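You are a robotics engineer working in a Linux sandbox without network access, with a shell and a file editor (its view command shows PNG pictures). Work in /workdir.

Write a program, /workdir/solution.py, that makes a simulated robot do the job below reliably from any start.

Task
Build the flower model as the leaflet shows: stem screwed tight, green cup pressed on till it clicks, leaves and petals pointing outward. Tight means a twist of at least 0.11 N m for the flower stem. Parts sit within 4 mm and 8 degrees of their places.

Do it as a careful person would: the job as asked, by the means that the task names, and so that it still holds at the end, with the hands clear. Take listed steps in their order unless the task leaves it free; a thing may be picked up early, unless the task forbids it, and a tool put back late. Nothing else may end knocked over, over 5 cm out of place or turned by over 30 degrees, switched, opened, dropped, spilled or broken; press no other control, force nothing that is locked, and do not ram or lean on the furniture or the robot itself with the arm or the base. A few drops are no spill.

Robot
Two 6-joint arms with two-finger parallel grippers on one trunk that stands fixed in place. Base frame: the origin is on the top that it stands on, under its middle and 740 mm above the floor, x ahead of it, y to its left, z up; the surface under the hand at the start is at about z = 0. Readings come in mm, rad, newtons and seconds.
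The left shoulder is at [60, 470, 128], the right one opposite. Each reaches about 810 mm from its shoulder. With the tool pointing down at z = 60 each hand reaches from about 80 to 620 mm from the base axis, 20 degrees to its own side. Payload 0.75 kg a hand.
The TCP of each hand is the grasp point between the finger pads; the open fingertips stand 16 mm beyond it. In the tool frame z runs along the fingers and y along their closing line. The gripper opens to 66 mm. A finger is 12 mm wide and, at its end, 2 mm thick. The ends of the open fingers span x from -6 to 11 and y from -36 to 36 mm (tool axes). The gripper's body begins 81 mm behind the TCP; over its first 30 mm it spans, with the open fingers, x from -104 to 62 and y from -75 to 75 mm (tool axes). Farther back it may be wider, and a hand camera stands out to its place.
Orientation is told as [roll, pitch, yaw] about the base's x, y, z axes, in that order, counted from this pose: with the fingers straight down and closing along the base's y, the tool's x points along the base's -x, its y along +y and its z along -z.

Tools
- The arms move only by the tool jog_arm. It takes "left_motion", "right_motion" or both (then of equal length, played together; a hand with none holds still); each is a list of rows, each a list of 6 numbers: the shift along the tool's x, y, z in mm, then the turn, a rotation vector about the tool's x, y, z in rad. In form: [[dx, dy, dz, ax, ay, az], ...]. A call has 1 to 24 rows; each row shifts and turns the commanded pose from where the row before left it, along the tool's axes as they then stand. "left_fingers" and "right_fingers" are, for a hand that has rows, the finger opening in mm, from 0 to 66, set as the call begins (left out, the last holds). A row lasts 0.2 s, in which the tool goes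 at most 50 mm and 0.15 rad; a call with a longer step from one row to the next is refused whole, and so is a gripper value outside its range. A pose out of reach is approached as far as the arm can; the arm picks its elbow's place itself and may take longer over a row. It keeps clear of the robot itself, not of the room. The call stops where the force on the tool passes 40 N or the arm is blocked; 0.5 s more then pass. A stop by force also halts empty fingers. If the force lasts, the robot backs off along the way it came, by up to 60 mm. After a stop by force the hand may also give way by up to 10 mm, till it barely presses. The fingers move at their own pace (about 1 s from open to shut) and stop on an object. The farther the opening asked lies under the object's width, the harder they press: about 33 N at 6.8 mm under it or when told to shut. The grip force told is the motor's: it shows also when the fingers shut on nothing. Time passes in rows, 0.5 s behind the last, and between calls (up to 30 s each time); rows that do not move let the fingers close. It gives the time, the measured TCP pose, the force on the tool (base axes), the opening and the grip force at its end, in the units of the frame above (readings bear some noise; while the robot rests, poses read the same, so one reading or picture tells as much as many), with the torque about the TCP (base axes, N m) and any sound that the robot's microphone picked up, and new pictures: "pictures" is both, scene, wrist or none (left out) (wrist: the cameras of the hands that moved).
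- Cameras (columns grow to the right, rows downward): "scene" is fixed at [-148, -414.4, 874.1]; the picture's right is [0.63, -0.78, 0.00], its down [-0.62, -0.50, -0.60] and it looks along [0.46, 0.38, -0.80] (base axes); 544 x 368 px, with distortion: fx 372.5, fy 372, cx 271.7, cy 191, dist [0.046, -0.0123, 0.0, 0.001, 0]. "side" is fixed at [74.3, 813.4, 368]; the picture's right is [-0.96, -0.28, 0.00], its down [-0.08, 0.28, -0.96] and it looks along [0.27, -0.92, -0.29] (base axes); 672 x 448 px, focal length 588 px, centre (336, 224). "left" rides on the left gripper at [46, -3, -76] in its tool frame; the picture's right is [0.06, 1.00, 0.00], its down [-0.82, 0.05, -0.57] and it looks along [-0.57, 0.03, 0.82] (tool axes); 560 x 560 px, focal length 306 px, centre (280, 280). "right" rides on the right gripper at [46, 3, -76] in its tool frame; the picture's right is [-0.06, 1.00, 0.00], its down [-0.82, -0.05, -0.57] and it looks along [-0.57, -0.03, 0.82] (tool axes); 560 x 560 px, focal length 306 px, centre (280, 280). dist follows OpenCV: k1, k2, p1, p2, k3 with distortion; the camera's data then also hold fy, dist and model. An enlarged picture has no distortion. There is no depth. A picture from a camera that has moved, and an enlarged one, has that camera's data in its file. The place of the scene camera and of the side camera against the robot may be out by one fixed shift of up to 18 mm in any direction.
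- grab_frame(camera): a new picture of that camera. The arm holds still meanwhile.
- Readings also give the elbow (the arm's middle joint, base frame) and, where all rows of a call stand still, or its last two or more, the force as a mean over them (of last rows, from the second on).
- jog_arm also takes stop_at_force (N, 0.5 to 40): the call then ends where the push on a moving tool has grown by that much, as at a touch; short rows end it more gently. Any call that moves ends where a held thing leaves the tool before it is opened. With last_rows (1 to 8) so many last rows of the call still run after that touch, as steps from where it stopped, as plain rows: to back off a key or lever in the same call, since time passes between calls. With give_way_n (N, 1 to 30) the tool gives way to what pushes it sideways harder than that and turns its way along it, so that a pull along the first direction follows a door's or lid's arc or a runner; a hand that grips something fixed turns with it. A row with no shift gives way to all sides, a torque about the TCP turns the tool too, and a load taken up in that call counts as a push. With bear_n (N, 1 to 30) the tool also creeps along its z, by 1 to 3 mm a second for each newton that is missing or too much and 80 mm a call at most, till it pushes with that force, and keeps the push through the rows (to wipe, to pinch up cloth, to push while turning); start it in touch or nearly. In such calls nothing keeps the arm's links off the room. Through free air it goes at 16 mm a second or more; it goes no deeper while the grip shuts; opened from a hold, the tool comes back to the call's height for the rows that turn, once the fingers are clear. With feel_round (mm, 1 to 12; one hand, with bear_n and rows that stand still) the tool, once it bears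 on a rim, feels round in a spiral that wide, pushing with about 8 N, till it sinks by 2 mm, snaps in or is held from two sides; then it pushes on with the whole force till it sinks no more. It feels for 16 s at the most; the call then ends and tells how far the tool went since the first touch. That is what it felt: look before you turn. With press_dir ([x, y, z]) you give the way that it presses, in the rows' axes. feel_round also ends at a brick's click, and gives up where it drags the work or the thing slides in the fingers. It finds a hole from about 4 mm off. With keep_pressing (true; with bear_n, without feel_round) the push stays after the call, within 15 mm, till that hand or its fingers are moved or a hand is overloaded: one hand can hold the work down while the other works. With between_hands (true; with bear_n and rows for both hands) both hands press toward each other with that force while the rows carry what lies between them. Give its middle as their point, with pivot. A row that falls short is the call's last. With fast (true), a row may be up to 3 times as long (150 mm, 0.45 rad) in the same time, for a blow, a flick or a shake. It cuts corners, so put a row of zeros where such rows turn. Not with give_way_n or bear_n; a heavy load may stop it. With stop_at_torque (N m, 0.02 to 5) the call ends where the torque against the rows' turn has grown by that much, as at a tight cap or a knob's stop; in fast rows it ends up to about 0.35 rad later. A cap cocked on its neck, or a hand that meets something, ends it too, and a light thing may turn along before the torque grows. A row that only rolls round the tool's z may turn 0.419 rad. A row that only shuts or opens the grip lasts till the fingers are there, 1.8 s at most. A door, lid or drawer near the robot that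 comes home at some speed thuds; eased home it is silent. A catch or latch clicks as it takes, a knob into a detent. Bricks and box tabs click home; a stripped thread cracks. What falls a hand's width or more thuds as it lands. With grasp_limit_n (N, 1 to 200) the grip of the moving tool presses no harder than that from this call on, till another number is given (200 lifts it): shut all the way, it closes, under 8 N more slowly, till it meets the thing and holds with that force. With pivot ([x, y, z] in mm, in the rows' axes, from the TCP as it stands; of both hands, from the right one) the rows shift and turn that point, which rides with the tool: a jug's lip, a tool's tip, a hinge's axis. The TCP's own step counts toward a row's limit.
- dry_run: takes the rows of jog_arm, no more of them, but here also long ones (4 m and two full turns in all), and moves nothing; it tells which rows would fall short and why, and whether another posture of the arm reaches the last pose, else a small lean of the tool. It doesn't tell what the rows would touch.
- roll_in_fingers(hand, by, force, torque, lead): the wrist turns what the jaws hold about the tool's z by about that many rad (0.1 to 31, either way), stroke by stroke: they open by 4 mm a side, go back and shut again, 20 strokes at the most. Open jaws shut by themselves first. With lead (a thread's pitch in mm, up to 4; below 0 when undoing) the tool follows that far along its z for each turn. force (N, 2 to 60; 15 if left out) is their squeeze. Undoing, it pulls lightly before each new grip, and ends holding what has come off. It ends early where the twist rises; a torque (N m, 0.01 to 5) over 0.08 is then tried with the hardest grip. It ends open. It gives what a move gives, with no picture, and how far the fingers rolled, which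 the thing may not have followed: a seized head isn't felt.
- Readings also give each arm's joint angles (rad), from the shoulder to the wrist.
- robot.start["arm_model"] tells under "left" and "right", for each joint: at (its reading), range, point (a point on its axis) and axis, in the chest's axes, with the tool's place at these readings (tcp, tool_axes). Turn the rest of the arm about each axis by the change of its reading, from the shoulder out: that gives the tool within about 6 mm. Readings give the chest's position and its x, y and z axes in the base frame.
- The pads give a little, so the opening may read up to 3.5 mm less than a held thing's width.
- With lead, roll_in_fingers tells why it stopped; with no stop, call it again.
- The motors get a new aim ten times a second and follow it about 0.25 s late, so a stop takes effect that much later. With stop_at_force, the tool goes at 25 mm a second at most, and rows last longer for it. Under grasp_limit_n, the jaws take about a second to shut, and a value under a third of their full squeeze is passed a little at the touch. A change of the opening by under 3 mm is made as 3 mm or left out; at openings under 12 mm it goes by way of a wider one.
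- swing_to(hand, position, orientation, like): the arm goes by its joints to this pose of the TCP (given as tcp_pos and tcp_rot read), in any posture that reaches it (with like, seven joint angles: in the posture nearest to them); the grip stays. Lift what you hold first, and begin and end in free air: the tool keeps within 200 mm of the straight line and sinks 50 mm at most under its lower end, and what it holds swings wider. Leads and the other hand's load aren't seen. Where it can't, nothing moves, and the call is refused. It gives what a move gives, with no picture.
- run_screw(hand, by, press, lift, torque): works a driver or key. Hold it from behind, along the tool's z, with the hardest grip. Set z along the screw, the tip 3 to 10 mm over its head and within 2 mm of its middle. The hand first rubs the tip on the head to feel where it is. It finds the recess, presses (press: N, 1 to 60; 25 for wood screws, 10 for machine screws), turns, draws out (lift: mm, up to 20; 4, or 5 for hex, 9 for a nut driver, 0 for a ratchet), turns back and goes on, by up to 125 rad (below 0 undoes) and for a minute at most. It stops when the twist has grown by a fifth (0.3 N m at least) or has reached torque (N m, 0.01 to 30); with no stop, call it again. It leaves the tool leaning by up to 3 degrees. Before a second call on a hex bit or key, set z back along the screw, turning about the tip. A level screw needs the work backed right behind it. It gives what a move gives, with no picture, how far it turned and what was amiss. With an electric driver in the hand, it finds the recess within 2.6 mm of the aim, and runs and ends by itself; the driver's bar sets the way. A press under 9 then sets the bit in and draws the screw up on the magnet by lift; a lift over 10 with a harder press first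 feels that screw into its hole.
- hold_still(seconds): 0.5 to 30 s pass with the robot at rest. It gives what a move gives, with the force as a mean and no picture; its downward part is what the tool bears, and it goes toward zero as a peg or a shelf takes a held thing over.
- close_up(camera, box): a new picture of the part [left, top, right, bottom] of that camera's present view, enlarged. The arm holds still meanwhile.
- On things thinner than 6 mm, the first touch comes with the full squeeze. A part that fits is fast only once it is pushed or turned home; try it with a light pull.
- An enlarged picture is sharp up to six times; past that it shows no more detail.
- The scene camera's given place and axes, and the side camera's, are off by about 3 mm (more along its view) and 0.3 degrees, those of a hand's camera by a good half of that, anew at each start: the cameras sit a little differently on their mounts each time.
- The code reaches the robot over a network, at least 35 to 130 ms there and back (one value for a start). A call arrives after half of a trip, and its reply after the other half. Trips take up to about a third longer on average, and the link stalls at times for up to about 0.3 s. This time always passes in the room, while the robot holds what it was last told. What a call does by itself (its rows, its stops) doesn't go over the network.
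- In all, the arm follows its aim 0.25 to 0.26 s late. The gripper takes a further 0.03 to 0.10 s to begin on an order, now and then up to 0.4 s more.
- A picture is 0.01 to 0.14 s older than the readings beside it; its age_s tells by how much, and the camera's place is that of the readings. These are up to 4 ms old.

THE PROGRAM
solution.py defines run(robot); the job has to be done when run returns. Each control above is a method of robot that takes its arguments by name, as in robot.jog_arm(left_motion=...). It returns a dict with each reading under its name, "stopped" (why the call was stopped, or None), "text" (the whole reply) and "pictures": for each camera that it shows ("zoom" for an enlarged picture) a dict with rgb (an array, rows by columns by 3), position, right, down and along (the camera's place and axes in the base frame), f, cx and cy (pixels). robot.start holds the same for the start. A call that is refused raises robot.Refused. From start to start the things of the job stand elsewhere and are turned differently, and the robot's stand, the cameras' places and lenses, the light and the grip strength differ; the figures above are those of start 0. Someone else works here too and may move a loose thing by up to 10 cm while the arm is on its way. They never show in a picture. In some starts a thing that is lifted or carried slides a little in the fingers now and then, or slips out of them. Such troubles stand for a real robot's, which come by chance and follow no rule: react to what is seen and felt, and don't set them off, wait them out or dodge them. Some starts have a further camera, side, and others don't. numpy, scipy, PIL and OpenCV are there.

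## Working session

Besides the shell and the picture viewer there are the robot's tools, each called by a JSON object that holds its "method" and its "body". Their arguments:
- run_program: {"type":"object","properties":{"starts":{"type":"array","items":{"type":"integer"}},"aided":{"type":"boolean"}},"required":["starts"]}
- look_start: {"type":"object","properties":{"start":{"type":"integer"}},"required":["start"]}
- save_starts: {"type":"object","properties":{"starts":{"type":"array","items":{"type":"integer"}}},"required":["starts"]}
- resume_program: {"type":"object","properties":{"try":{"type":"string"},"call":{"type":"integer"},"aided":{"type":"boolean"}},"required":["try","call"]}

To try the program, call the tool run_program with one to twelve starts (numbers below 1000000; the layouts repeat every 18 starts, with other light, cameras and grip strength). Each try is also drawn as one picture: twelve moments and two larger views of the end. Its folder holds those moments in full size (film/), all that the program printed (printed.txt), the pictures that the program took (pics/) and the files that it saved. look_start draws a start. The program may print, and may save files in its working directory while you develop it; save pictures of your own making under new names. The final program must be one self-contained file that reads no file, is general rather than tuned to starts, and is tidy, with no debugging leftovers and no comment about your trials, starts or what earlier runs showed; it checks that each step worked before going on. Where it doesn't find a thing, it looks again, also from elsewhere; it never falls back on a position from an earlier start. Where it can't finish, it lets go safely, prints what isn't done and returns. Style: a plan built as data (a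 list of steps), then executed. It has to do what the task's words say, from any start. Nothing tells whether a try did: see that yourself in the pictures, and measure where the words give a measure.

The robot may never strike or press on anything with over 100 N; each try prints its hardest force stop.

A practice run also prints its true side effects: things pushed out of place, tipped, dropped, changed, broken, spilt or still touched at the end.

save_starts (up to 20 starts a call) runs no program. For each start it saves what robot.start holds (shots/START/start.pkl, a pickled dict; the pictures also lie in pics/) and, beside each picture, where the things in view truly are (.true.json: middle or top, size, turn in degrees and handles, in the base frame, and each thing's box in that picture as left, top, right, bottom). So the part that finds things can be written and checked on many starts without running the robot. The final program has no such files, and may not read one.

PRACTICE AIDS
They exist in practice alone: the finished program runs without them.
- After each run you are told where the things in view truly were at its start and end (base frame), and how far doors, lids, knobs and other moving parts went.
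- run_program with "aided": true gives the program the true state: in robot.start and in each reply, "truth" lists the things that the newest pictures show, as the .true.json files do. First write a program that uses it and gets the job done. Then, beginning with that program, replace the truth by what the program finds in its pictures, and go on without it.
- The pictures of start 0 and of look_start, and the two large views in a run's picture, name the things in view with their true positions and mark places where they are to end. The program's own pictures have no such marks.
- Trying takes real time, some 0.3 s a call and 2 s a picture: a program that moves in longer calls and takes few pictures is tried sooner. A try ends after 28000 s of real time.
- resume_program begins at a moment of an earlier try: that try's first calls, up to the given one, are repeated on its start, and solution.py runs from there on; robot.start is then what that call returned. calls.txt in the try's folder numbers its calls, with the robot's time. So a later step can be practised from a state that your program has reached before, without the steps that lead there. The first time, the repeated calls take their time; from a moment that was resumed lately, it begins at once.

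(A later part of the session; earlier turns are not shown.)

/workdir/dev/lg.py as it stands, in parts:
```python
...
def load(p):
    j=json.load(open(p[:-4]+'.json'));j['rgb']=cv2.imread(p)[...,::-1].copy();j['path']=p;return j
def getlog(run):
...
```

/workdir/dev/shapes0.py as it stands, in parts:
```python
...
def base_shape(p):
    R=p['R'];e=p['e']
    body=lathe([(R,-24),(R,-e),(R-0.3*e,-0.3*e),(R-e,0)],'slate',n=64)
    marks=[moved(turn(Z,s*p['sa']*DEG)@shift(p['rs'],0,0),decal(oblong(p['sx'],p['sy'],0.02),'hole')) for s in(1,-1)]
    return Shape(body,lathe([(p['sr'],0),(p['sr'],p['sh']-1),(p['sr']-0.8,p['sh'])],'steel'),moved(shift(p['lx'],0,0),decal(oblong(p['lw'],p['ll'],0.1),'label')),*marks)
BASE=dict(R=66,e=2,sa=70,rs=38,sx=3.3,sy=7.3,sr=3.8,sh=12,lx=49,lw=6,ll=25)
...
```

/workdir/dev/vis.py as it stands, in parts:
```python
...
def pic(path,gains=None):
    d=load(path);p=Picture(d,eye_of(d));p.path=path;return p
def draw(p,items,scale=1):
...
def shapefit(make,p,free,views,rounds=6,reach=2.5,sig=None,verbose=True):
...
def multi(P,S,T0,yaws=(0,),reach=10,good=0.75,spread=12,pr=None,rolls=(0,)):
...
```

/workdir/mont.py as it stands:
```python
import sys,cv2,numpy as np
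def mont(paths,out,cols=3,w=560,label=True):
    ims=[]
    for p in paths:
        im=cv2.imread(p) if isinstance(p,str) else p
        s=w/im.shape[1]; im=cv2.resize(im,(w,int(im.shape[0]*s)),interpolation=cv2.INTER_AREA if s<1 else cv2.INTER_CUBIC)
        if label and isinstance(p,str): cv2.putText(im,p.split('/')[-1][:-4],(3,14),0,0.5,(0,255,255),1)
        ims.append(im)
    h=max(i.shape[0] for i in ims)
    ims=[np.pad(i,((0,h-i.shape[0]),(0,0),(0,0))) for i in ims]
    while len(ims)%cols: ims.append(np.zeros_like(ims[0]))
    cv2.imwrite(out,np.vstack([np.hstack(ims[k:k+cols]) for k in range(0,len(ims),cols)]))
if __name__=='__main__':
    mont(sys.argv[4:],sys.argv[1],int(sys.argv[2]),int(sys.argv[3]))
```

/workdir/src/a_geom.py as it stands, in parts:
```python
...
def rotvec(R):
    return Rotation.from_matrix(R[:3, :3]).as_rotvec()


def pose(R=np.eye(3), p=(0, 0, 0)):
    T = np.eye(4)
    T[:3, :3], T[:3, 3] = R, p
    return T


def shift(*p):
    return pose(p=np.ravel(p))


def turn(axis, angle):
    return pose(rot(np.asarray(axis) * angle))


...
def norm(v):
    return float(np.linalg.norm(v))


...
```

```bash
cd /workdir && cat src/d_vision.py && cat dev/vis.py dev/xlib.py dev/lg.py dev/shapes0.py
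```

```text
# ----------------------------------------------------------------------------
# Vision: a shape's pose is found by drawing its outline onto the edges in a picture.
# ----------------------------------------------------------------------------
def hue_chroma(rgb):
    r, g, b = rgb[..., 0], rgb[..., 1], rgb[..., 2]
    level = (r + g + b) / 3 + 8
    u, v = (r - g) / level, ((r + g) / 2 - b) / level
    return np.arctan2(v, u) / DEG, np.hypot(u, v)


PAINT_TABLE = np.array([p or (0, 999, -1, 9, np.nan) for p in PAINTS.values()], float)


def likeness(hue, chroma, paint):
    """0..1: how well colours agree with a paint (an index, or an array of them)."""
    centre, width, least, most = (PAINT_TABLE[paint, k] for k in range(4))
    return (ramp(width - np.abs(wrap(hue - centre, 360)), -7, 7)
            * ramp(chroma - least, -0.05, 0.05) * ramp(most - chroma, -0.08, 0.08))


class Picture:
    """A picture without distortion. Its eye is the camera's pose in the frame that fits work in."""

    def __init__(self, data, eye, gains=(1, 1, 1), screens=()):
        self.rgb = np.asarray(data["rgb"], np.float32) * np.asarray(gains, np.float32)
        self.f, self.centre = data["f"], np.array([data["cx"], data["cy"]])
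        self.size = np.array(self.rgb.shape[1::-1])
        self.eye, self.screens = eye, list(screens)
        self.blurred, self.colours = {}, None

    def project(self, points):
        """Pixels of points that are given in the camera's frame."""
        return self.centre + self.f * points[..., :2] / np.maximum(points[..., 2:], 1.0)

    def pixels(self, points):
        return self.project(put(inv(self.eye), points))

    def rays(self, uv):
        uv = (np.asarray(uv, float) - self.centre) / self.f
        return np.concatenate([uv, np.ones_like(uv[..., :1])], -1) @ self.eye[:3, :3].T

    def on_level(self, uv, z):
        ray = self.rays(uv)
        return self.eye[:3, 3] + ray * (z - self.eye[2, 3]) / np.minimum(ray[..., 2:], -1e-3)

    def inside(self, uv, margin=0):
        return np.all((uv > margin) & (uv < self.size - margin), axis=-1)

    def sample(self, uv, blur=0.8):
        if blur not in self.blurred:
            self.blurred[blur] = cv2.GaussianBlur(self.rgb, (0, 0), blur)
        uv = (uv - 0.5).astype(np.float32)
        return cv2.remap(self.blurred[blur], uv[..., 0], uv[..., 1], cv2.INTER_LINEAR,
                         borderMode=cv2.BORDER_REPLICATE)

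    def mask(self, paint):
        if self.colours is None:
            self.colours = hue_chroma(cv2.GaussianBlur(self.rgb, (0, 0), 1.0))
        return likeness(*self.colours, PAINT[paint]) > 0.5

    def triangles(self, shape, T):
        """Pixels, depths and paints of the faces that the camera sees from the front."""
        T = inv(self.eye) @ T
        points = put(T, shape.points)
        keep = shape.facing(T) & (points[shape.faces, 2].min(1) > 4)
        faces = shape.faces[keep]
        return self.project(points)[faces], points[faces, 2], shape.paint[keep]

    def cover(self, placed):
        """The pixels that these (shape, pose) pairs cover."""
        canvas = np.zeros(self.rgb.shape[:2], np.uint8)
        for shape, T in placed:
            for corners in np.clip((self.triangles(shape, T)[0] - 0.5) * 16, -1e6, 1e6).astype(np.int32):
                cv2.fillConvexPoly(canvas, corners, 1, shift=4)
        return canvas > 0


def surface_at(uv, triangles):
    """Depth and paint of the nearest face at each pixel."""
    corners, depths, paints = triangles
    low, high = corners.min(1), corners.max(1)
    near = np.nonzero(np.all((high > uv.min(0)) & (low < uv.max(0)), axis=1))[0]
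    low, high = low[near], high[near]
    i, j = np.nonzero((uv[:, :1] >= low[:, 0]) & (uv[:, :1] <= high[:, 0])
                      & (uv[:, 1:] >= low[:, 1]) & (uv[:, 1:] <= high[:, 1]))
    j = near[j]
    d = corners[j] - uv[i, None]
    share = np.roll(d[..., 0], -1, 1) * np.roll(d[..., 1], -2, 1) - np.roll(d[..., 1], -1, 1) * np.roll(d[..., 0], -2, 1)
    hit = np.all(share <= 0, axis=1) & (share.sum(1) < -1e-9)
    i, j, share = i[hit], j[hit], share[hit]
    z = share.sum(1) / (share / depths[j]).sum(1)
    order = np.argsort(-z)
    depth, paint = np.full(len(uv), np.inf), np.zeros(len(uv), int)
    depth[i[order]], paint[i[order]] = z[order], paints[j[order]]
    return depth, paint


def joined(triangle_sets):
    return [np.concatenate(column) for column in zip(*triangle_sets)]


Outline = namedtuple("Outline", "ends share points uv normals inner outer")


def outline(picture, shape, T, screen, count):
    """About count points on the shape's visible outline, with the paints on both sides."""
    local = inv(picture.eye) @ T
    points = put(local, shape.points)
    edges = shape.outline_edges(local)
    edges = edges[points[edges, 2].min(1) > 10]
    ends = picture.project(points)[edges]
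    keep = np.all((ends.max(1) > 0) & (ends.min(1) < picture.size), axis=1)
    edges, ends = edges[keep], ends[keep]
    length = np.linalg.norm(ends[:, 1] - ends[:, 0], axis=1) + 1e-9
    if length.sum() < 20:
        return None
    total = np.cumsum(length)
    spacing = max(total[-1] / (2 * count), 2.0)
    at = np.arange(spacing / 2, total[-1], spacing)
    k = np.searchsorted(total, at)
    edges, share = edges[k], (1 - (total[k] - at) / length[k])[:, None]
    along = (ends[k, 1] - ends[k, 0]) / length[k, None]
    normals = np.c_[-along[:, 1], along[:, 0]]
    spots = points[edges[:, 0]] * (1 - share) + points[edges[:, 1]] * share
    uv = picture.project(spots)
    own = picture.triangles(shape, T)
    depth, paint = surface_at(np.vstack([uv - normals, uv + normals]), own)
    inner, outer = np.split(paint, 2)
    keep = (picture.inside(uv, 4) & (depth[len(uv):] > spots[:, 2] * (1 - 3 / picture.f) - 1.5)
            & (inner != outer) & (inner != PAINT["air"]) & (inner != PAINT["blank"]))
    if screen:
        margin = 0.012 * picture.f
        probes = np.vstack([uv, uv + margin * normals, uv - margin * normals])
        keep &= surface_at(probes, screen)[0].reshape(3, -1).min(0) > spots[:, 2] - 1.0
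    if keep.sum() < 6:
        return None
    spots = shape.points[edges[:, 0]] * (1 - share) + shape.points[edges[:, 1]] * share
    return Outline(*(column[keep] for column in (edges, share, spots, uv, normals, inner, outer)))


def find_edges(picture, line, reach):
    """For each outline point: how far along its normal the matching edge lies, and how well it matches."""
    stride = 1 if reach <= 12 else 2 if reach <= 26 else 4
    half = int(reach / stride) + 4
    offsets = np.arange(-half, half + 1) * float(stride)
    uv = line.uv[:, None] + offsets[:, None] * line.normals[:, None]
    side = line.normals[:, None, ::-1] * [1.2 * stride, -1.2 * stride]
    rgb = sum(picture.sample(uv + k * side, 0.7 * stride) for k in (-1, 0, 1)) / 3
    inner, outer = (rgb[:, :-6] + rgb[:, 1:-5]) / 2, (rgb[:, 5:-1] + rgb[:, 6:]) / 2
    slope = np.linalg.norm(rgb[:, 4:-2] - rgb[:, 2:-4], axis=2)
    light_in, light_out = inner.mean(2) + 10, outer.mean(2) + 10
    contrast = 2 * np.linalg.norm(inner - outer, axis=2) / (light_in + light_out)
    p_in, p_out = line.inner[:, None], line.outer[:, None]
    c_in, c_out = hue_chroma(inner), hue_chroma(outer)
    brighter = np.log(light_in / light_out)
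    order = np.nan_to_num(np.sign(PAINT_TABLE[p_in, 4] - PAINT_TABLE[p_out, 4]))
    grey = PAINT_TABLE[p_in, 1] > 180
    alike = np.abs(PAINT_TABLE[p_in, 0] - PAINT_TABLE[p_out, 0]) < 45
    unknown = np.isnan(PAINT_TABLE[p_out, 4])
    beyond = np.where(unknown, 1 - 0.7 * likeness(*c_out, p_in), likeness(*c_out, p_out))
    order = np.where(unknown, np.where(grey, np.sign(PAINT_TABLE[p_in, 4] - 4), 0),
                     np.where(grey | alike | (p_out == PAINT["hole"]), order, 0))
    match = (likeness(*c_in, p_in) * beyond * contrast / (contrast + 0.25) * ramp(contrast, 0.05, 0.12)
             * np.where(order == 0, 1, ramp(order * brighter, -0.02, 0.1)))
    before, here, after = slope[:, :-2], slope[:, 1:-1], slope[:, 2:]
    offsets, match = offsets[4:-4], match[:, 1:-1] * (here >= before) * (here > after)
    match *= picture.inside(uv[:, 4:-4], 2)
    best = np.argmax(match * (1 - 0.6 * (offsets / (reach + stride)) ** 2) ** 2, axis=1)
    row = np.arange(len(best))
    before, here, after = before[row, best], here[row, best], after[row, best]
    fine = 0.5 * (before - after) / np.minimum(before - 2 * here + after, -1e-6)
    return offsets[best] + stride * np.clip(fine, -1, 1), match[row, best]


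def edge_rows(picture, T, points, normals):
    """Pixels of shape points, and how they move along the normals with a small step of the pose."""
    local = inv(picture.eye) @ T
    spots = put(local, points)
    depth = spots[:, 2:]
    pull = picture.f / depth * np.c_[normals, -np.sum(normals * spots[:, :2], 1) / depth[:, 0]] @ local[:3, :3]
    return picture.project(spots), np.c_[pull, np.cross(points, pull)]


# score: the share of the visible outline that lies on a matching edge; seen: its number of points
Fit = namedtuple("Fit", "pose score seen information")


def belief(T, shifts, turns, frame=None, about=(0, 0, 0)):
    """Information matrix for steps of T: spreads along and about a frame's axes at a point of the shape."""
    R = (T if frame is None else frame)[:3, :3].T @ T[:3, :3]
    lever = np.cross(np.eye(3), np.asarray(about, float)).T
    A = np.block([[R, R @ lever], [np.zeros((3, 3)), R]])
    A /= np.r_[np.broadcast_to(shifts, 3), np.broadcast_to(turns, 3)][:, None]
    return A.T @ A


def fit(pictures, shape, T, reach=6.0, prior=None, others=(), count=160, finest=0.0, expected=None):
    """Refine pose T, which may be out by reach mm. prior says how firmly the expected pose is believed."""
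    expected = T if expected is None else expected
    prior = belief(T, 40, 0.6, about=shape.middle) if prior is None else prior
    screens = [joined([p.triangles(*o) for o in around]) if around else None
               for p in pictures for around in [p.screens + list(others)]]
    result, last_rounds = Fit(T, 0.0, 0, prior), 2
    while last_rounds:
        found, least = [], True
        for picture, screen in zip(pictures, screens):
            line = outline(picture, shape, T, screen, count)
            if line is None:
                continue
            scale = picture.f / np.median(put(inv(picture.eye) @ T, line.points)[:, 2])
            floor = max(3.0, 0.7 * scale, finest * scale)
            least &= reach * scale <= floor
            span = min(max(reach * scale, floor), 70)
            offset, match = find_edges(picture, line, span)
            found.append((picture, line, line.uv + offset[:, None] * line.normals, match, span, floor))
        if not found:
            return Fit(T, 0.0, 0, prior)
        for tight in (0.6, 0.4, 0.3):
            H, g, good, seen = prior.copy(), prior @ gap_between(T, expected), 0.0, 0
            for picture, line, target, match, span, floor in found:
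                uv, J = edge_rows(picture, T, line.points, line.normals)
                miss = np.sum((target - uv) * line.normals, axis=1)
                weight = ramp(match, 0.05, 0.45) / (1 + (miss / (tight * span)) ** 2) ** 2
                weight *= min(1.0, 40 / len(miss)) / (0.2 * span) ** 2
                H, g = H + J.T @ (J * weight[:, None]), g + J.T @ (weight * miss)
                good += np.sum(ramp(match, 0.05, 0.2) * ramp(np.abs(miss), 0.8 * floor, 0.4 * floor))
                seen += len(miss)
            T = T @ step_of(np.linalg.solve(H, g))
        result = Fit(T, good / seen, seen, H)
        reach *= 0.62
        last_rounds -= least
    return result
import sys,json,glob,pickle,os,time
sys.path.insert(0,'/workdir');sys.path.insert(0,'/workdir/dev')
from mont import mont
for f in sorted(glob.glob('/workdir/src/[a-d]_*.py')): exec(compile(open(f).read(),f,'exec'))
exec(open('/workdir/dev/shapes0.py').read())
from lg import getlog,load
from xlib import read_T,cam_T,Kin
np.set_printoptions(precision=2,suppress=True,linewidth=170)
def eye_of(d):
    E=cam_T(d);U,_,V=np.linalg.svd(E[:3,:3]);E[:3,:3]=U@V;return E
def pic(path,gains=None):
    d=load(path);p=Picture(d,eye_of(d));p.path=path;return p
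def draw(p,items,scale=1):
    im=cv2.resize(np.clip(p.rgb,0,255).astype(np.uint8)[...,::-1].copy(),None,fx=scale,fy=scale,interpolation=cv2.INTER_CUBIC)
    for it in items:
        sh,T=it[:2]
        scr=joined([p.triangles(*o) for o in p.screens]) if p.screens else None
        l=outline(p,sh,T,scr,400)
        if l is None: continue
        for u in l.uv: cv2.circle(im,tuple(((u*scale-0.5)*16).astype(int)),10,it[2] if len(it)>2 else (255,255,0),-1,cv2.LINE_AA,4)
    return im
def shapefit(make,p,free,views,rounds=6,reach=2.5,sig=None,verbose=True):
    "views: list of [picture,pose]; joint Gauss-Newton of poses and parameters"
    p=dict(p);p0=dict(p);n=len(free);sig=sig or {}
    for it in range(rounds):
        S=make(p);dS=[]
        for k in free: dS.append((make({**p,k:p[k]+0.01}).points-S.points)/0.01)
        dS=np.array(dS)
        H=np.diag([1/sig.get(k,3.)**2 for k in free]);g=H@np.array([p0[k]-p[k] for k in free]);res=[];keep=[]
        for v in views:
            P,T=v[:2];scr=joined([P.triangles(*o) for o in P.screens]) if P.screens else None
            l=outline(P,S,T,scr,400)
            if l is None: keep.append(None);continue
            sc=P.f/np.median(put(inv(P.eye)@T,l.points)[:,2]);span=max(3,reach*sc)
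            off,m=find_edges(P,l,span);uv,J=edge_rows(P,T,l.points,l.normals)
            D=dS[:,l.ends[:,0]]*(1-l.share)+dS[:,l.ends[:,1]]*l.share
            B=np.einsum('kij,ij->ik',D,J[:,:3])
            w=ramp(m,0.05,0.45)/(1+(off/(0.4*span))**2)**2/(0.25*span)**2*0.3
            A=J.T@(J*w[:,None])+(v[2] if len(v)>2 else belief(T,20,0.2));C=J.T@(B*w[:,None]);a=J.T@(w*off)
            Ai=np.linalg.inv(A);H=H+B.T@(B*w[:,None])-C.T@Ai@C;g=g+B.T@(w*off)-C.T@Ai@a
            keep.append((Ai,C,a));res.append(np.median(np.abs(off[m>0.1]))/sc if (m>0.1).any() else 9)
        d=np.linalg.solve(H,g)
        for k,x in zip(free,d): p[k]+=x
        for v,kp in zip(views,keep):
            if kp: v[1]=v[1]@step_of(kp[0]@(kp[2]-kp[1]@d))
        reach=max(0.6,reach*0.75)
    sd=np.sqrt(np.diag(np.linalg.inv(H)))
    if verbose: print('res mm',np.round(res,2));print(', '.join(f'{k}={p[k]:.2f}({s:.2f})' for k,s in zip(free,sd)))
    return p
def multi(P,S,T0,yaws=(0,),reach=10,good=0.75,spread=12,pr=None,rolls=(0,)):
    best=None
    for dx in((0,0),(1,0),(-1,0),(0,1),(0,-1),(1,1),(-1,1),(1,-1),(-1,-1)):
        for a in yaws:
          for ro in rolls:
            T=shift(dx[0]*spread,dx[1]*spread,0)@T0@turn(Z,a*DEG)@turn(X,ro*DEG)
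            r=fit([P],S,T,reach,pr(T) if pr else belief(T,15,0.1,about=S.middle))
            if best is None or r.score*min(r.seen,100)>best.score*min(best.seen,100): best=r
            if best.score>good: return best
    return best
def truth(start,name): return [t for t in json.load(open(f'/workdir/shots/{start}/pics/000_scene.true.json'))['things'] if name in t['name']]
def tpose(t,mid): return shift(t['centre'])@turn(Z,t['yaw']*DEG)@turn(Y,t['tilt']*DEG)@shift(-np.array(mid))
def inview(P,ts):
    return min(ts,key=lambda t:norm(P.pixels(np.array(t['centre']))-P.size/2))
"""exploration helpers"""
import numpy as np, cv2, pickle, os
from scipy.spatial.transform import Rotation as Rot
R0=np.diag([-1.,1,-1])
def rv(v): return cv2.Rodrigues(np.asarray(v,float))[0]
def logr(R): return Rot.from_matrix(R).as_rotvec()
def T_(R,p):
    T=np.eye(4);T[:3,:3]=R;T[:3,3]=p;return T
def inv(T): return T_(T[:3,:3].T,-T[:3,:3].T@T[:3,3])
def Rz(a): return rv([0,0,a])
def Ry(a): return rv([0,a,0])
def Rx(a): return rv([a,0,0])
def tool(p,yaw=0,lean=0,roll=0):
    "yaw: heading of the camera's view; lean>0: fingers point forward along the heading"
    return T_(Rz(yaw)@Ry(-lean)@Rx(roll)@R0,p)
def read_T(r,h): return T_(Rot.from_euler('xyz',r[h+'_tcp_rot']).as_matrix()@R0,r[h+'_tcp_pos'])
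def cam_T(p): return T_(np.array([p['right'],p['down'],p['along']]).T,p['position'])
class Kin:
    def __init__(s,m,chest):
        idx=[0,1,3,4,5,6]
        s.at=np.array(m['at'])[idx];s.rng=np.array(m['range'])[idx]
        s.pt=np.array(m['point'])[idx]+chest;s.ax=np.array(m['axis'])[idx];s.ax/=np.linalg.norm(s.ax,axis=1)[:,None]
        U,_,V=np.linalg.svd(np.array(m['tool_axes']).T)
        s.T0=T_(U@V,np.array(m['tcp'])+chest)
    def fk(s,q,jac=False):
        T=np.eye(4);P=[];A=[]
        for i in range(6):
            P.append(T[:3,:3]@s.pt[i]+T[:3,3]);A.append(T[:3,:3]@s.ax[i])
            R=rv(s.ax[i]*(q[i]-s.at[i]));T=T@T_(R,s.pt[i]-R@s.pt[i])
        T=T@s.T0
        if not jac: return T
        P=np.array(P);A=np.array(A)
        return T,np.vstack([np.cross(A,T[:3,3]-P).T,A.T]),P
    def ik(s,T,q):
        q=np.array(q,float)
        for _ in range(100):
            F,J,_p=s.fk(q,True)
            e=np.r_[T[:3,3]-F[:3,3],200*logr(T[:3,:3]@F[:3,:3].T)];J[3:]*=200
            if np.abs(e).max()<0.01: break
            d=np.linalg.solve(J.T@J+25*np.eye(6),J.T@e);d*=min(1,0.3/np.abs(d).max())
            q=q+d;q[:5]=np.clip(q[:5],s.rng[:5,0],s.rng[:5,1])
        return q,np.abs(e).max()
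class X:
    def __init__(s,robot,model=None):
        s.r=robot;s.last=robot.start;s.log=[]
        st=robot.start if 'arm_model' in robot.start else pickle.load(open('/workdir/shots/0/start.pkl','rb'))
        s.kin={h:Kin(st['arm_model'][h],np.array([0,0,128.])) for h in('left','right')}
        s.cmd={h:read_T(s.last,h) for h in('left','right')}
        s.mount={h:inv(read_T(st,h))@cam_T(st['pictures'][h]) for h in('left','right')}
        s.n=0
    def q(s,h): return np.array(s.last[h+'_joint angles'])[[0,1,3,4,5,6]]
    def T(s,h): return read_T(s.last,h)
    def call(s,name,tag='',**kw):
        r=getattr(s.r,name)(**kw);s.n+=1
        if 'left_tcp_pos' in r: s.last=r
        e={k:v for k,v in s.last.items() if k not in('pictures','text')}
        e.update(n=s.n,name=name,tag=tag,kw=kw,cmd={h:v.copy() for h,v in s.cmd.items()},pics={k:{a:b for a,b in v.items() if a!='rgb'} for k,v in (r.get('pictures') or {}).items()},text=r['text'])
        s.log.append(e)
        if r.get('stopped'): print(s.n,name,tag,'STOPPED',r['stopped'])
        return r
    def save(s): pickle.dump(s.log,open('log.pkl','wb'))
    def rows(s,h,Ts):
        out=[];C=s.cmd[h]
        for T in Ts:
            D=inv(C)@T;out.append([float(x) for x in np.r_[D[:3,3],logr(D[:3,:3])]]);C=T
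        s.cmd[h]=C;return out
    def play(s,h,Ts,fingers=None,tag='',**kw):
        if fingers is not None: kw[h+'_fingers']=fingers
        for i in range(0,len(Ts),24):
            r=s.call('jog_arm',tag,**{h+'_motion':s.rows(h,Ts[i:i+24])},**kw)
            if r['stopped']: break
        return r
    def line(s,h,T,step=40,astep=0.14,**kw):
        C=s.cmd[h];w=logr(C[:3,:3].T@T[:3,:3]);d=T[:3,3]-C[:3,3]
        n=int(max(np.linalg.norm(d)/step,np.linalg.norm(w)/astep))+1
        return s.play(h,[T_(C[:3,:3]@rv(w*k/n),C[:3,3]+d*k/n) for k in range(1,n+1)],**kw)
    def go(s,h,T,**kw):
        "joint-space path"
        K=s.kin[h];q0,_=K.ik(s.cmd[h],s.q(h));g=q0.copy()
        d=T[:3,3]-K.pt[0];g[0]=np.arctan2(d[1],d[0])*K.ax[0][2];g[1:5]=[0.2,1.2,0,1.6]
        w=T[:3,3]-200*T[:3,2];q1,e=K.ik(T,g);q1[5]=(q1[5]+np.pi)%(2*np.pi)-np.pi
        if e>1 or abs(q1[5])>3.03 or q1[2]<0.15: print('unreachable',h,T[:3,3].round(),q1.round(2),e);return None
        n=1
        while True:
            Ts=[s.cmd[h]]+[K.fk(q0+(q1-q0)*k/n) for k in range(1,n+1)]
            D=[inv(a)@b for a,b in zip(Ts,Ts[1:])]
            if max(np.linalg.norm(x[:3,3]) for x in D)<45 and max(np.linalg.norm(logr(x[:3,:3])) for x in D)<0.145: break
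            n+=1
        return s.play(h,Ts[1:],**kw)
    def lookpose(s,h,p,dist,yaw,lean=0,pix=(280,150)):
        T=tool([0,0,0],yaw,lean);C=T@s.mount[h]
        ray=C[:3,:3]@np.array([(pix[0]-280)/306.4,(pix[1]-280)/306.4,1]);ray/=np.linalg.norm(ray)
        T[:3,3]=np.array(p)-ray*dist-C[:3,3];return T
    def zoom(s,h,p,size,tag=''):
        "close-up of a size mm window round the point p"
        c=inv(s.T(h)@s.mount[h])@np.r_[p,1];u=280+306.4*c[:2]/c[2];a=min(280,max(47,306.4*size/2/c[2]));u=np.clip(u,a,560-a)
        return s.call('close_up',tag,camera=h,box=[int(u[0]-a),int(u[1]-a),int(u[0]-a)+int(2*a),int(u[1]-a)+int(2*a)])
import sys; sys.path.insert(0,'/workdir/dev');sys.path.insert(0,'/workdir')
from xlib import *
import json,glob
from mont import mont
np.set_printoptions(precision=2,suppress=True,linewidth=170)
def load(p):
    j=json.load(open(p[:-4]+'.json'));j['rgb']=cv2.imread(p)[...,::-1].copy();j['path']=p;return j
def getlog(run):
    L=pickle.load(open(f'/workdir/runs/{run}/log.pkl','rb'))
    F={}
    for f in sorted(glob.glob(f'/workdir/runs/{run}/pics/*.png')):
        n,k=f.split('/')[-1][:-4].split('_')
        if int(n): F.setdefault(k,[]).append(f)
    for e in L:
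        e['files']={k:F[k].pop(0) for k in e['pics']}
    return L
# parametric shapes for measuring
def cup_shape(p):
    rim=[]
    for k in range(5):
        for r,a in ((p['r0'],0),(p['r1'],p['a1']),(p['r2'],p['a2']),(p['r3'],36),(p['r2'],72-p['a2']),(p['r1'],72-p['a1'])):
            rim.append([r*math.cos((72*k+a)*DEG),r*math.sin((72*k+a)*DEG)])
    rim=np.array(rim)
    plate=loft([np.c_[rim,np.full(30,z)] for z in(-p['th'],0)],'green side',('green side','green'))
    marks=[]
    for k in range(5):
        marks+=[moved(turn(Z,72*k*DEG)@shift(p['rs'],0,0),decal(oblong(p['sx'],p['sy'],0.02),'hole')),
                moved(turn(Z,(72*k+36)*DEG),decal(circle(p['hr'],0.02,16,(p['rh'],0)),'hole'))]
    return Shape(plate,lathe([(p['br'],0),(p['br'],p['bh'])],'blank',('blank','lime'),24),decal(circle(p['pr'],p['bh']+0.02),'hole'),*marks)
CUP=dict(r0=63.03,r1=62.55,a1=18,r2=75.83,a2=34.26,r3=76.46,th=15,rs=51,sx=3.29,sy=7.29,hr=3.28,rh=34,br=14,bh=14.5,pr=5.3)
def base_shape(p):
    R=p['R'];e=p['e']
    body=lathe([(R,-24),(R,-e),(R-0.3*e,-0.3*e),(R-e,0)],'slate',n=64)
    marks=[moved(turn(Z,s*p['sa']*DEG)@shift(p['rs'],0,0),decal(oblong(p['sx'],p['sy'],0.02),'hole')) for s in(1,-1)]
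    return Shape(body,lathe([(p['sr'],0),(p['sr'],p['sh']-1),(p['sr']-0.8,p['sh'])],'steel'),moved(shift(p['lx'],0,0),decal(oblong(p['lw'],p['ll'],0.1),'label')),*marks)
BASE=dict(R=66,e=2,sa=70,rs=38,sx=3.3,sy=7.3,sr=3.8,sh=12,lx=49,lw=6,ll=25)
def grip_block(p,paint):
    hx,hy,h,r=p['hx'],p['hy'],p['h'],p['r']
    rings=[oblong(hx-r+r*math.sin(a),hy-r+r*math.sin(a),z+s*r*math.cos(a),r*math.sin(a)) for z,s,aa in((r,-1,(15,50,90)),(h-r,1,(90,50,15))) for a in np.array(aa)*DEG]
    c=p['ch']
    tab=loft([oblong(p['tx']-c,p['ty']-c,-p['tl']),oblong(p['tx'],p['ty'],c-p['tl']),oblong(p['tx'],p['ty'],0.5)],paint)
    return loft(rings,paint),tab
def blade(stations,cupping,thick,paint):
    s=np.linspace(-1,1,7);rings=[]
    for x,z,w in stations:
        top=np.c_[np.full(7,x),w*s,z+cupping*(w*s)**2]
        rings.append(np.vstack([top-[0,0,thick],top[::-1]]))
    return loft(rings,paint)
def blade_shape(p,n,paints):
    L=p['L'];t=np.array(p['t'])
    from scipy.interpolate import CubicSpline
    z=CubicSpline(np.linspace(0,1,5),[p[f'z{k}'] for k in range(5)])(t)
    st=[(p['hx']-0.5+(L-p['hx']+0.5)*t[k],z[k],p[f'w{k}']) for k in range(n)]
    return Shape(*grip_block(p,paints[0]),blade(st,p['k']/1000,p['th'],paints[1])),st
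TP=[0,.1,.2,.3,.4,.5,.6,.7,.78,.85,.91,.96,.99,1]
PETAL=dict(hx=6.5,hy=8.5,h=18,r=1.5,ch=1,tx=2.7,ty=6.7,tl=11,L=85,k=8,th=3,t=TP,z0=12,z1=23,z2=32,z3=39,z4=44,**{f'w{k}':w for k,w in enumerate([8,11,15,20,24,28,30.5,31,29,26,21,14,7,2])})
def petal_shape(p): return blade_shape(p,14,('magenta','pink'))[0]
TL=[0,.08,.16,.25,.35,.45,.55,.65,.75,.85,.93,1]
LEAF=dict(hx=6,hy=8.5,h=20,r=1.5,ch=1,tx=2.7,ty=6.7,tl=11,L=94,k=8,th=3,t=TL,z0=14,z1=31,z2=44,z3=53,z4=57,**{f'w{k}':w for k,w in enumerate([8,10,14,18,21,22,21,19,15,10,5.5,1])})
def leaf_shape(p): return blade_shape(p,12,('green','green'))[0]
def prof(p,n): return [(p[f'r{k}'],p[f'z{k}']) for k in range(n)]
def pd(L): return {**{f'r{k}':a[0] for k,a in enumerate(L)},**{f'z{k}':a[1] for k,a in enumerate(L)}}
PISTIL=pd([(3.8,-11),(4.7,-10),(4.7,0),(9,0.01),(13,10),(12,18),(8,27),(4,32),(4,52),(8,57),(8,65),(4,67)])
def pistil_shape(p): return Shape(lathe(prof(p,12),'lime'))
STAMEN=pd([(2,-11),(2.7,-10),(2.7,0),(5,0.01),(5,2),(2.7,2.01),(2.7,37),(7,42),(7,54),(3,59)])
def stamen_shape(p): return Shape(lathe(prof(p,10),['cream']*6+['yellow']*3))
STEM=pd([(13,0),(13,14),(10,40),(9,105),(5,105.01),(5,116),(4,117)])
def stem_shape(p): return Shape(lathe(prof(p,7),'green',n=24))
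```

View /workdir/start0/pics/000_scene.png

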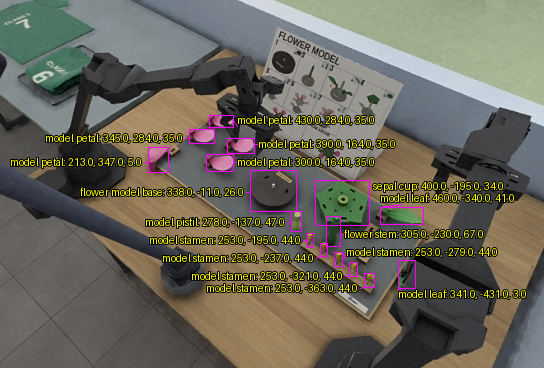

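```bash
cd /workdir && cat solution.py && ls runs/006_start0 runs/006_start0/pics | head -80 && cat mont.py && cat shots/0/pics/000_scene.true.json | head -c 5000
```

```text
import sys,time; sys.path.insert(0,'/workdir/dev')
from xlib import *
D=np.pi/180
def run(robot):
    x=X(robot);h='left';K=x.kin[h]
    t0=time.time()
    for name,T in (('A',tool([290,50,190],-60*D,10*D)),('B',tool([250,300,120],0,0))):
        x.go(h,T)
        r=x.call('swing_to',hand=h,position=list(T[:3,3]),orientation=list(Rot.from_matrix(T[:3,:3]@R0).as_euler('xyz')));print(r['text'][:200])
        q0,_=K.ik(T,x.q(h));q=q0.copy()
        for s,n in((1,12),(-1,22),(1,22)):
            for k in range(n):
                q=q+s*0.2*D;x.play(h,[K.fk(q)],tag='loop'+name)
        for k in range(3): x.call('hold_still','hold'+name,seconds=2)
        rng=np.random.default_rng(0)
        for k in range(8):
            q=q0+rng.uniform(-1,1,6)*D*0.5
            amp=np.array([0.5,1.6,1.2,0.8,0.8,0.8])*D
            x.play(h,[K.fk(q+amp*(1-(j//2)/10)*(-1)**(j//2)) for j in range(20)]+[K.fk(q)]*2,tag='dither'+name)
        print(time.time()-t0)
    P=[338,-11,32]
    for yaw,lean,d in((-60,0,190),(-60,30,200),(-120,15,190),(0,15,190),(-60,50,220)):
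        T=x.lookpose(h,P,d,yaw*D,lean*D,(280,130));T[2,3]=max(T[2,3],110)
        if x.go(h,T,pictures='wrist',tag='basew'): x.zoom(h,P,160,tag='base')
    for h,y in(('left',330),('right',-330)):
        x.go(h,tool([200,y,150],0,-10*D))
        for g in(66,50,34,20,10):
            x.play(h,[x.cmd[h]]*7,fingers=g,pictures='wrist',tag='finger')
            x.call('close_up','finger',camera=h,box=[150,130,410,390])
    x.save()
runs/006_start0:
calls.txt
film
film.png
log.pkl
pics
printed.txt
solution.py

runs/006_start0/pics:
000_left.json
000_left.png
000_right.json
000_right.png
000_scene.json
000_scene.png
000_side.json
000_side.png
165_left.json
165_left.png
166_zoom.json
166_zoom.png
167_left.json
167_left.png
168_zoom.json
168_zoom.png
169_left.json
169_left.png
170_zoom.json
170_zoom.png
171_left.json
171_left.png
173_zoom.json
173_zoom.png
175_left.json
175_left.png
176_zoom.json
176_zoom.png
177_left.json
177_left.png
178_zoom.json
178_zoom.png
179_left.json
179_left.png
180_zoom.json
180_zoom.png
181_left.json
181_left.png
183_zoom.json
183_zoom.png
184_left.json
184_left.png
185_zoom.json
185_zoom.png
187_right.json
187_right.png
188_zoom.json
188_zoom.png
189_right.json
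189_right.png
190_zoom.json
190_zoom.png
191_right.json
191_right.png
192_zoom.json
192_zoom.png
193_right.json
193_right.png
195_zoom.json
195_zoom.png
196_right.json
196_right.png
197_zoom.json
197_zoom.png
import sys,cv2,numpy as np
def mont(paths,out,cols=3,w=560,label=True):
    ims=[]
    for p in paths:
        im=cv2.imread(p) if isinstance(p,str) else p
        s=w/im.shape[1]; im=cv2.resize(im,(w,int(im.shape[0]*s)),interpolation=cv2.INTER_AREA if s<1 else cv2.INTER_CUBIC)
        if label and isinstance(p,str): cv2.putText(im,p.split('/')[-1][:-4],(3,14),0,0.5,(0,255,255),1)
        ims.append(im)
    h=max(i.shape[0] for i in ims)
    ims=[np.pad(i,((0,h-i.shape[0]),(0,0),(0,0))) for i in ims]
    while len(ims)%cols: ims.append(np.zeros_like(ims[0]))
    cv2.imwrite(out,np.vstack([np.hstack(ims[k:k+cols]) for k in range(0,len(ims),cols)]))
if __name__=='__main__':
    mont(sys.argv[4:],sys.argv[1],int(sys.argv[2]),int(sys.argv[3]))
{"time_s": 0.0, "things": [{"name": "flower model base", "centre": [338.0, -11.0, 26.0], "size": [132.0, 132.0, 36.0], "yaw": 87.0, "tilt": 0, "foot_top_z": [8.0, 44.0], "box": [250, 170, 296, 211]}, {"name": "model petal", "centre": [213.0, 347.0, 5.0], "size": [92.0, 62.0, 55.0], "yaw": 25.0, "tilt": 33, "foot_top_z": [-48.0, 58.0], "box": [148, 147, 168, 172]}, {"name": "model petal", "centre": [345.0, 284.0, 35.0], "size": [92.0, 62.0, 55.0], "yaw": -90.0, "tilt": 3, "foot_top_z": [5.0, 64.0], "box": [189, 129, 214, 143]}, {"name": "model petal", "centre": [430.0, 284.0, 35.0], "size": [92.0, 62.0, 55.0], "yaw": -90.0, "tilt": 3, "foot_top_z": [5.0, 64.0], "box": [209, 115, 233, 127]}, {"name": "model petal", "centre": [300.0, 164.0, 35.0], "size": [92.0, 62.0, 55.0], "yaw": -90.0, "tilt": 3, "foot_top_z": [5.0, 64.0], "box":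 [206, 154, 233, 171]}, {"name": "model petal", "centre": [390.0, 164.0, 35.0], "size": [92.0, 62.0, 55.0], "yaw": -90.0, "tilt": 3, "foot_top_z": [5.0, 64.0], "box": [227, 138, 254, 153]}, {"name": "model leaf", "centre": [460.0, -340.0, 41.0], "size": [100.0, 44.0, 68.0], "yaw": -90.0, "tilt": 3, "foot_top_z": [5.0, 78.0], "box": [380, 207, 423, 224]}, {"name": "model leaf", "centre": [341.0, -431.0, 3.0], "size": [100.0, 44.0, 68.0], "yaw": -166.0, "tilt": 35, "foot_top_z": [-53.0, 60.0], "box": [398, 260, 415, 288]}, {"name": "model stamen", "centre": [253.0, -195.0, 44.0], "size": [14.0, 14.0, 70.0], "yaw": -90.0, "tilt": 0, "foot_top_z": [9.0, 79.0], "box": [307, 233, 313, 247]}, {"name": "model stamen", "centre": [253.0, -237.0, 44.0], "size": [14.0, 14.0, 70.0], "yaw": -90.0, "tilt": 0, "foot_top_z": [9.0, 79.0], "box": [320, 243, 327, 256]}, {"name": "model stamen", "centre": [253.0, -279.0, 44.0], "size": [14.0, 14.0, 70.0], "yaw": -90.0, "tilt": 0, "foot_top_z": [9.0, 79.0], "box": [334, 252, 342, 266]}, {"name": "model stamen", "centre": [253.0, -321.0, 44.0], "size": [14.0, 14.0, 70.0], "yaw": -90.0, "tilt": 0, "foot_top_z": [9.0, 79.0], "box": [349, 262, 357, 276]}, {"name": "model stamen", "centre": [253.0, -363.0, 44.0], "size": [14.0, 14.0, 70.0], "yaw": -90.0, "tilt": 0, "foot_top_z": [9.0, 79.0], "box": [364, 273, 374, 287]}, {"name": "model pistil", "centre": [278.0, -137.0, 47.0], "size": [26.0, 26.0, 78.0], "yaw": 37.0, "tilt": 0, "foot_top_z": [8.0, 86.0], "box": [291, 211, 301, 231]}, {"name": "flower stem", "centre": [305.0, -230.0, 67.0], "size": [26.0, 26.0, 117.0], "yaw": -90.0, "tilt": 0, "foot_top_z": [8.0, 125.0], "box": [326, 216, 340, 246]}, {"name": "sepal cup", "centre": [400.0, -195.0, 34.0], "size": [148.0, 141.0, 51.0], "yaw": -90.0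, "tilt": 0, "foot_top_z": [8.0, 59.0], "box": [315, 180, 369, 225]}]}
```

```bash
cd /workdir && rm -f v/*.png; P=runs/006_start0/pics; python mont.py v/a.png 3 500 $P/166_zoom.png $P/168_zoom.png $P/170_zoom.png $P/175_left.png $P/176_zoom.png $P/179_left.png $P/180_zoom.png $P/184_left.png $P/185_zoom.png
```

```text
(no output)
```

View /workdir/v/a.png

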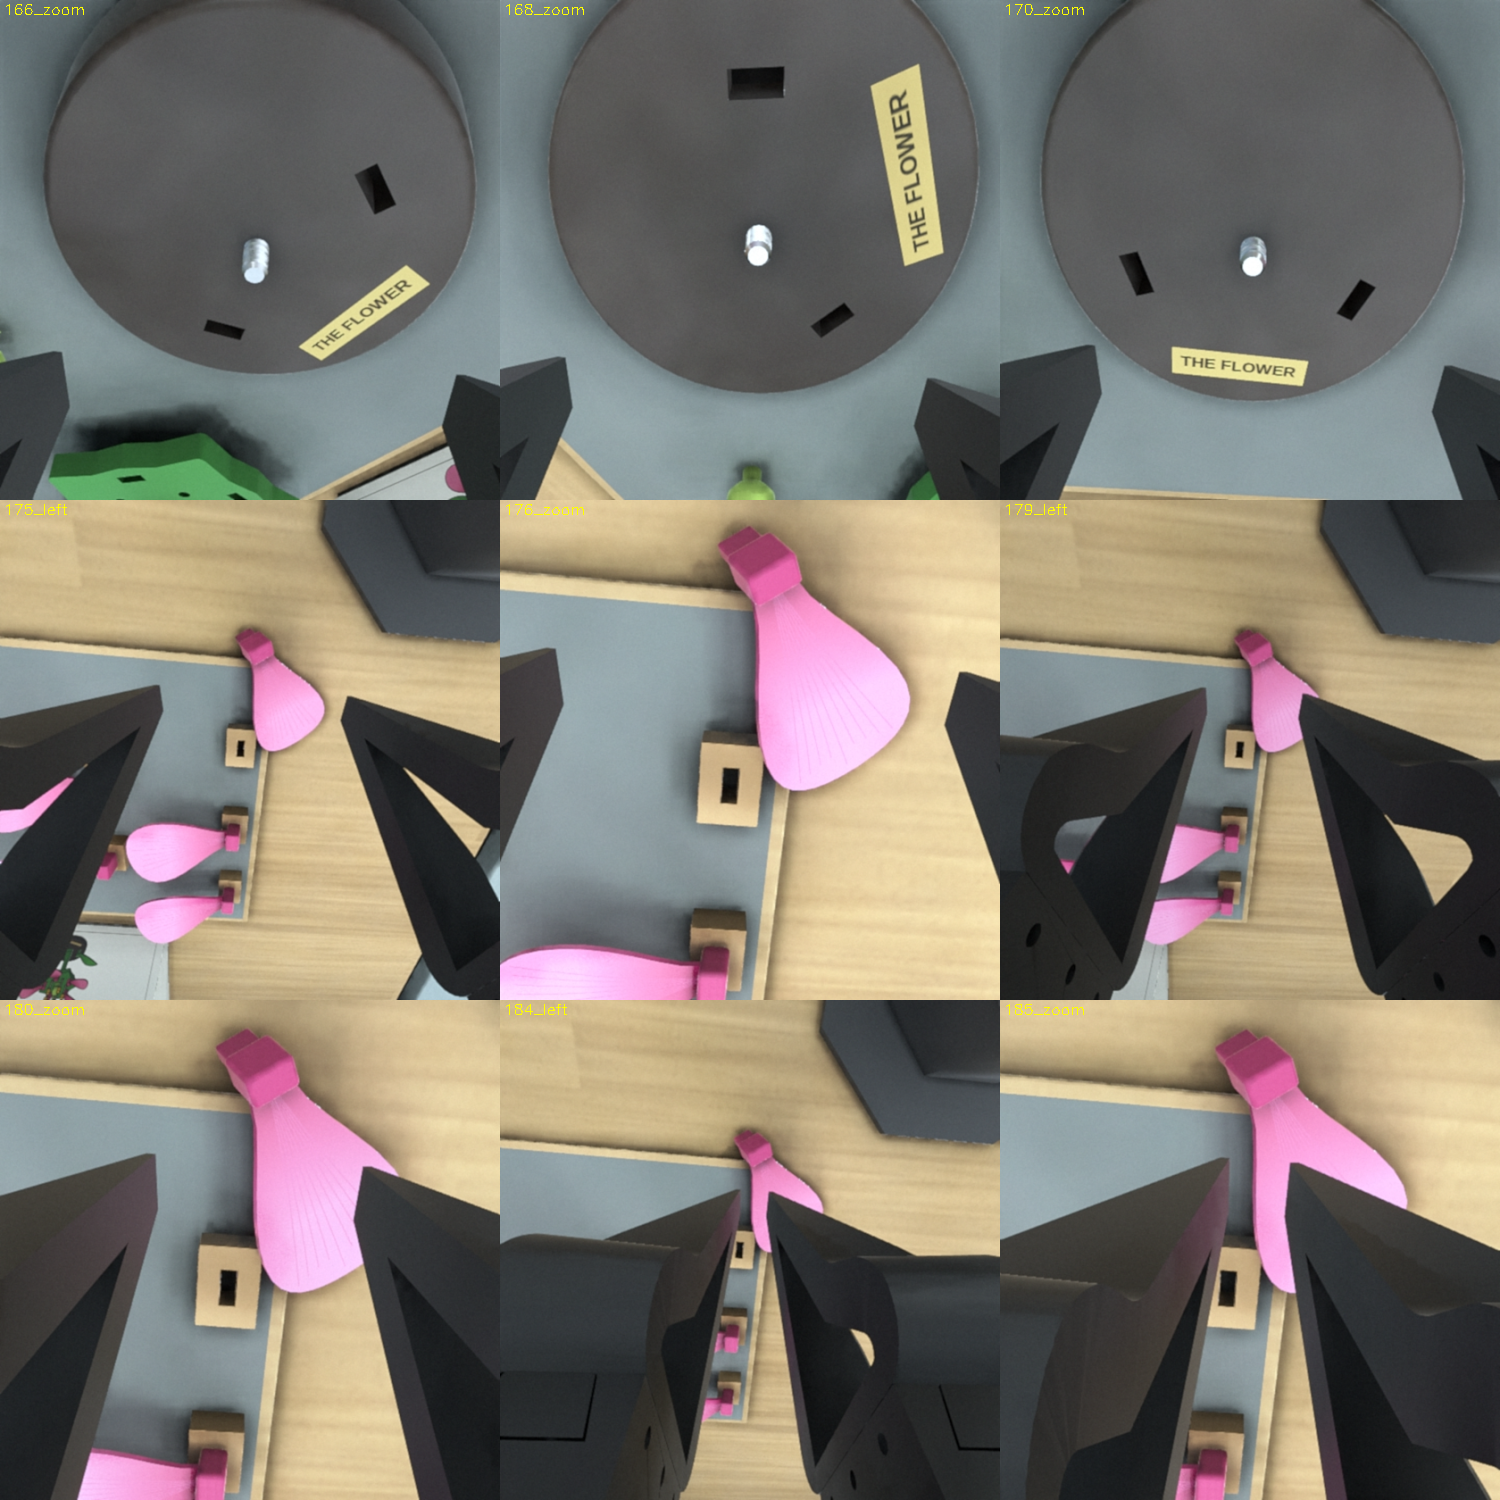

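```bash
cd /workdir && cat > dev/m_lay.py <<'E'
exec(open('/workdir/dev/vis.py').read())
for s in range(18):
    th={}
    for f in glob.glob(f'/workdir/shots/{s}/pics/*.true.json'):
        for t in json.load(open(f))['things']: th[(t['name'],tuple(t['centre']))]=t
    g=lambda n:[t for t in th.values() if n in t['name']]
    b=g('base')[0];c=np.array(b['centre'][:2])
    DL,DR=norm(c-[60,470]),norm(c-[60,-470])
    cup=g('cup');st=g('stem');sm=sorted(t['centre'][:2] for t in g('stamen'))
    print(s,'base',c,b['yaw'],'DL %.0f DR %.0f'%(DL,DR),'cup',[(t['centre'][:2],t['yaw']) for t in cup],'stem',[(t['centre'][:2],t['tilt']) for t in st],'pist',[(t['centre'],t['tilt']) for t in g('pistil')],'sta',sm[0],[t['tilt'] for t in g('stamen') if t['tilt']>3])
    print('     leaves',[(t['centre'],t['yaw'],t['tilt']) for t in g('leaf') if t['tilt']>5],'petals',[(t['centre'],t['yaw'],t['tilt']) for t in g('petal') if t['tilt']>5])
E
python dev/m_lay.py | sed 's/\.0//g'
```

```text
0 base [338. -11.] 87 DL 556 DR 537 cup [([400, -195], -90)] stem [([305, -230], 0)] pist [([278, -137, 47], 0)] sta [253, -363] []
     leaves [([341, -431, 3], -166, 35)] petals [([213, 347, 5], 25, 33)]
1 base [332. 121.] -175 DL 442 DR 651 cup [([396, -87], -90)] stem [([301, -122], 0)] pist [([296, -249, 47], 0)] sta [248, -255] []
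     leaves [([474, -306, 7], 96, 31)] petals [([126, 320, 4], -31, 31), ([510, 430, 5], 116, 30)]
2 base [289. 104.] -88 DL 432 DR 618 cup [([406, -68], 1)] stem [([305, -130], 0)] pist [([244, -45, 47], 0)] sta [253, -263] []
     leaves [([355, -308, 7], 41, 31)] petals [([181, 284, 8], 15, 26), ([321, 423, 10], -93, 31)]
3 base [306. -46.] -90 DL 572 DR 490 cup [([396, -211], -90)] stem [([302, -246], 0)] pist [([251, -158, 47], 0)] sta [250, -379] []
     leaves [] petals [([194, 283, 8], -30, 26), ([339, 347, 11], -37, 46), ([485, 361, 8], -89, 26), ([189, 155, 8], 30, 26)]
4 base [323.  -3.] -19 DL 541 DR 536 cup [([400, -195], -90)] stem [([305, -230], 0)] pist [([295, -384, 47], 0)] sta [253, -363] []
     leaves [] petals [([203, 331, 6], -112, 34), ([467, 305, 15], 155, 17)]
5 base [311.  26.] 9 DL 510 DR 556 cup [([394, -191], -90)] stem [([300, -226], 0)] pist [([188, -254, 47], 0)] sta [247, -359] []
     leaves [([478, -401, 7], 84, 31)] petals [([180, 285, 8], 2, 26), ([482, 376, 4], 173, 31)]
6 base [224.  14.] 87 DL 485 DR 511 cup [([348, -176], -90)] stem [([254, -211], 0)] pist [([146, -268, 47], 0)] sta [202, -344] []
     leaves [] petals [([20, 270, 4], -89, 31), ([228, 347, 13], -110, 19)]
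7 base [271. -22.] -19 DL 535 DR 495 cup [([400, -195], -90)] stem [([305, -230], 0)] pist [([220, -485, 11], 96)] sta [253, -363] []
     leaves [] petals [([194, 219, 8], -5, 26), ([496, 319, 5], 106, 29)]
8 base [338.  14.] -179 DL 534 DR 558 cup [([384, -179], -90)] stem [([289, -214], 0)] pist [([199, -183, 47], 0)] sta [237, -347] []
     leaves [] petals [([199, 155, 8], -4, 26), ([493, 365, 4], 142, 31)]
9 base [290. 113.] -91 DL 425 DR 627 cup [([400, -95], -90)] stem [([305, -130], 0)] pist [([331, -290, 47], 0)] sta [253, -263] []
     leaves [([188, -304, 3], -67, 35)] petals [([223, 445, 7], -146, 28)]
10 base [363.  15.] -19 DL 547 DR 572 cup [([400, -195], -90)] stem [([305, -230], 0)] pist [([101, -333, 11], 96)] sta [253, -363] []
     leaves [] petals [([107, 178, 4], -91, 31), ([497, 357, 4], 118, 31)]
11 base [258.   7.] 142 DL 504 DR 516 cup [([383, -191], -89)] stem [([289, -228], 0)] pist [([185, -251, 47], 0)] sta [237, -193] []
     leaves [] petals [([213, 323, 10], -83, 33), ([440, 357, 8], -52, 26)]
12 base [205.  15.] -87 DL 478 DR 506 cup [([350, -145], -90)] stem [([255, -180], 0)] pist [([221, -446, 11], 96)] sta [203, -313] []
     leaves [] petals [([448, 409, 4], 122, 31)]
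13 base [269.  67.] -57 DL 454 DR 576 cup [([396, -112], -89)] stem [([302, -149], 0)] pist [([196, -65, 47], 0)] sta [249, -114] []
     leaves [] petals [([128, 280, 4], -149, 31), ([274, 429, 15], -137, 17), ([489, 372, 8], 178, 26)]
14 base [354.   7.] -90 DL 548 DR 560 cup [([400, -195], -90)] stem [([305, -230], 0)] pist [([328, -386, 47], 0)] sta [253, -363] []
     leaves [] petals [([128, 319, 4], -95, 31), ([508, 347, 8], -155, 26)]
15 base [350. -17.] -12 DL 567 DR 538 cup [([391, -195], -89)] stem [([297, -231], 0)] pist [([211, -376, 47], 0)] sta [245, -239] []
     leaves [([501, -376, 3], -108, 35), ([329, -402, 7], 116, 31)] petals [([199, 316, 15], 4, 17), ([497, 357, 4], -72, 31)]
16 base [256.  46.] 87 DL 467 DR 552 cup [([400, -145], -90)] stem [([305, -180], 0)] pist [([196, -188, 47], 0)] sta [253, -313] []
     leaves [] petals [([258, 398, 14], -45, 19)]
17 base [263.  36.] -171 DL 479 DR 545 cup [([394, -142], -89)] stem [([301, -180], 0)] pist [([325, -347, 47], 0)] sta [248, -146] []
     leaves [([523, -363, 3], 29, 35)] petals [([203, 389, 11], -54, 35), ([523, 321, 4], 113, 31)]
```

```bash
cd /workdir && cat > dev/m_base.py <<'E'
exec(open('/workdir/dev/vis.py').read())
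L=getlog('006_start0')
p=dict(BASE);p.update(rs=39,sa=69.5,lx=46,ll=25.3,sr=3.9)
S=base_shape(p);views=[]
for e in L:
    if e['tag']=='base':
        P=pic(e['files']['zoom'])
        r=multi(P,S,shift(338,-11,32)@turn(Z,-3*DEG),reach=10)
        r=fit([P],S,r.pose,4)
        print(round(r.score,2),r.seen,r.pose[:3,3],rotvec(r.pose)/DEG);views.append([P,r.pose])
p=shapefit(base_shape,p,['R','sa','rs','sx','sy','sr','sh','lx','lw','ll'],views,rounds=9,sig=dict(R=0.01))
mont([draw(P,[(base_shape(p),T)],2) for P,T in views],'v/a.png',2,900)
E
rm -f v/*.png; python dev/m_base.py
```

```text
0.5 317 [339.26  -8.56  32.81] [-0.22 -2.99 -4.56]
0.6 315 [342.21  -9.28  33.31] [-0.4  -3.15 -3.44]
0.53 310 [340.26  -9.8   32.99] [ 1.98 -3.05 -3.03]
0.64 311 [336.68 -10.96  31.51] [ 0.79 -2.47 -3.76]
res mm [0.06 0.04 0.07 0.08]
R=66.00(0.01), sa=69.80(0.07), rs=40.40(0.04), sx=3.29(0.02), sy=7.30(0.04), sr=3.89(0.04), sh=12.10(0.13), lx=47.62(0.05), lw=6.15(0.02), ll=26.32(0.05)
```

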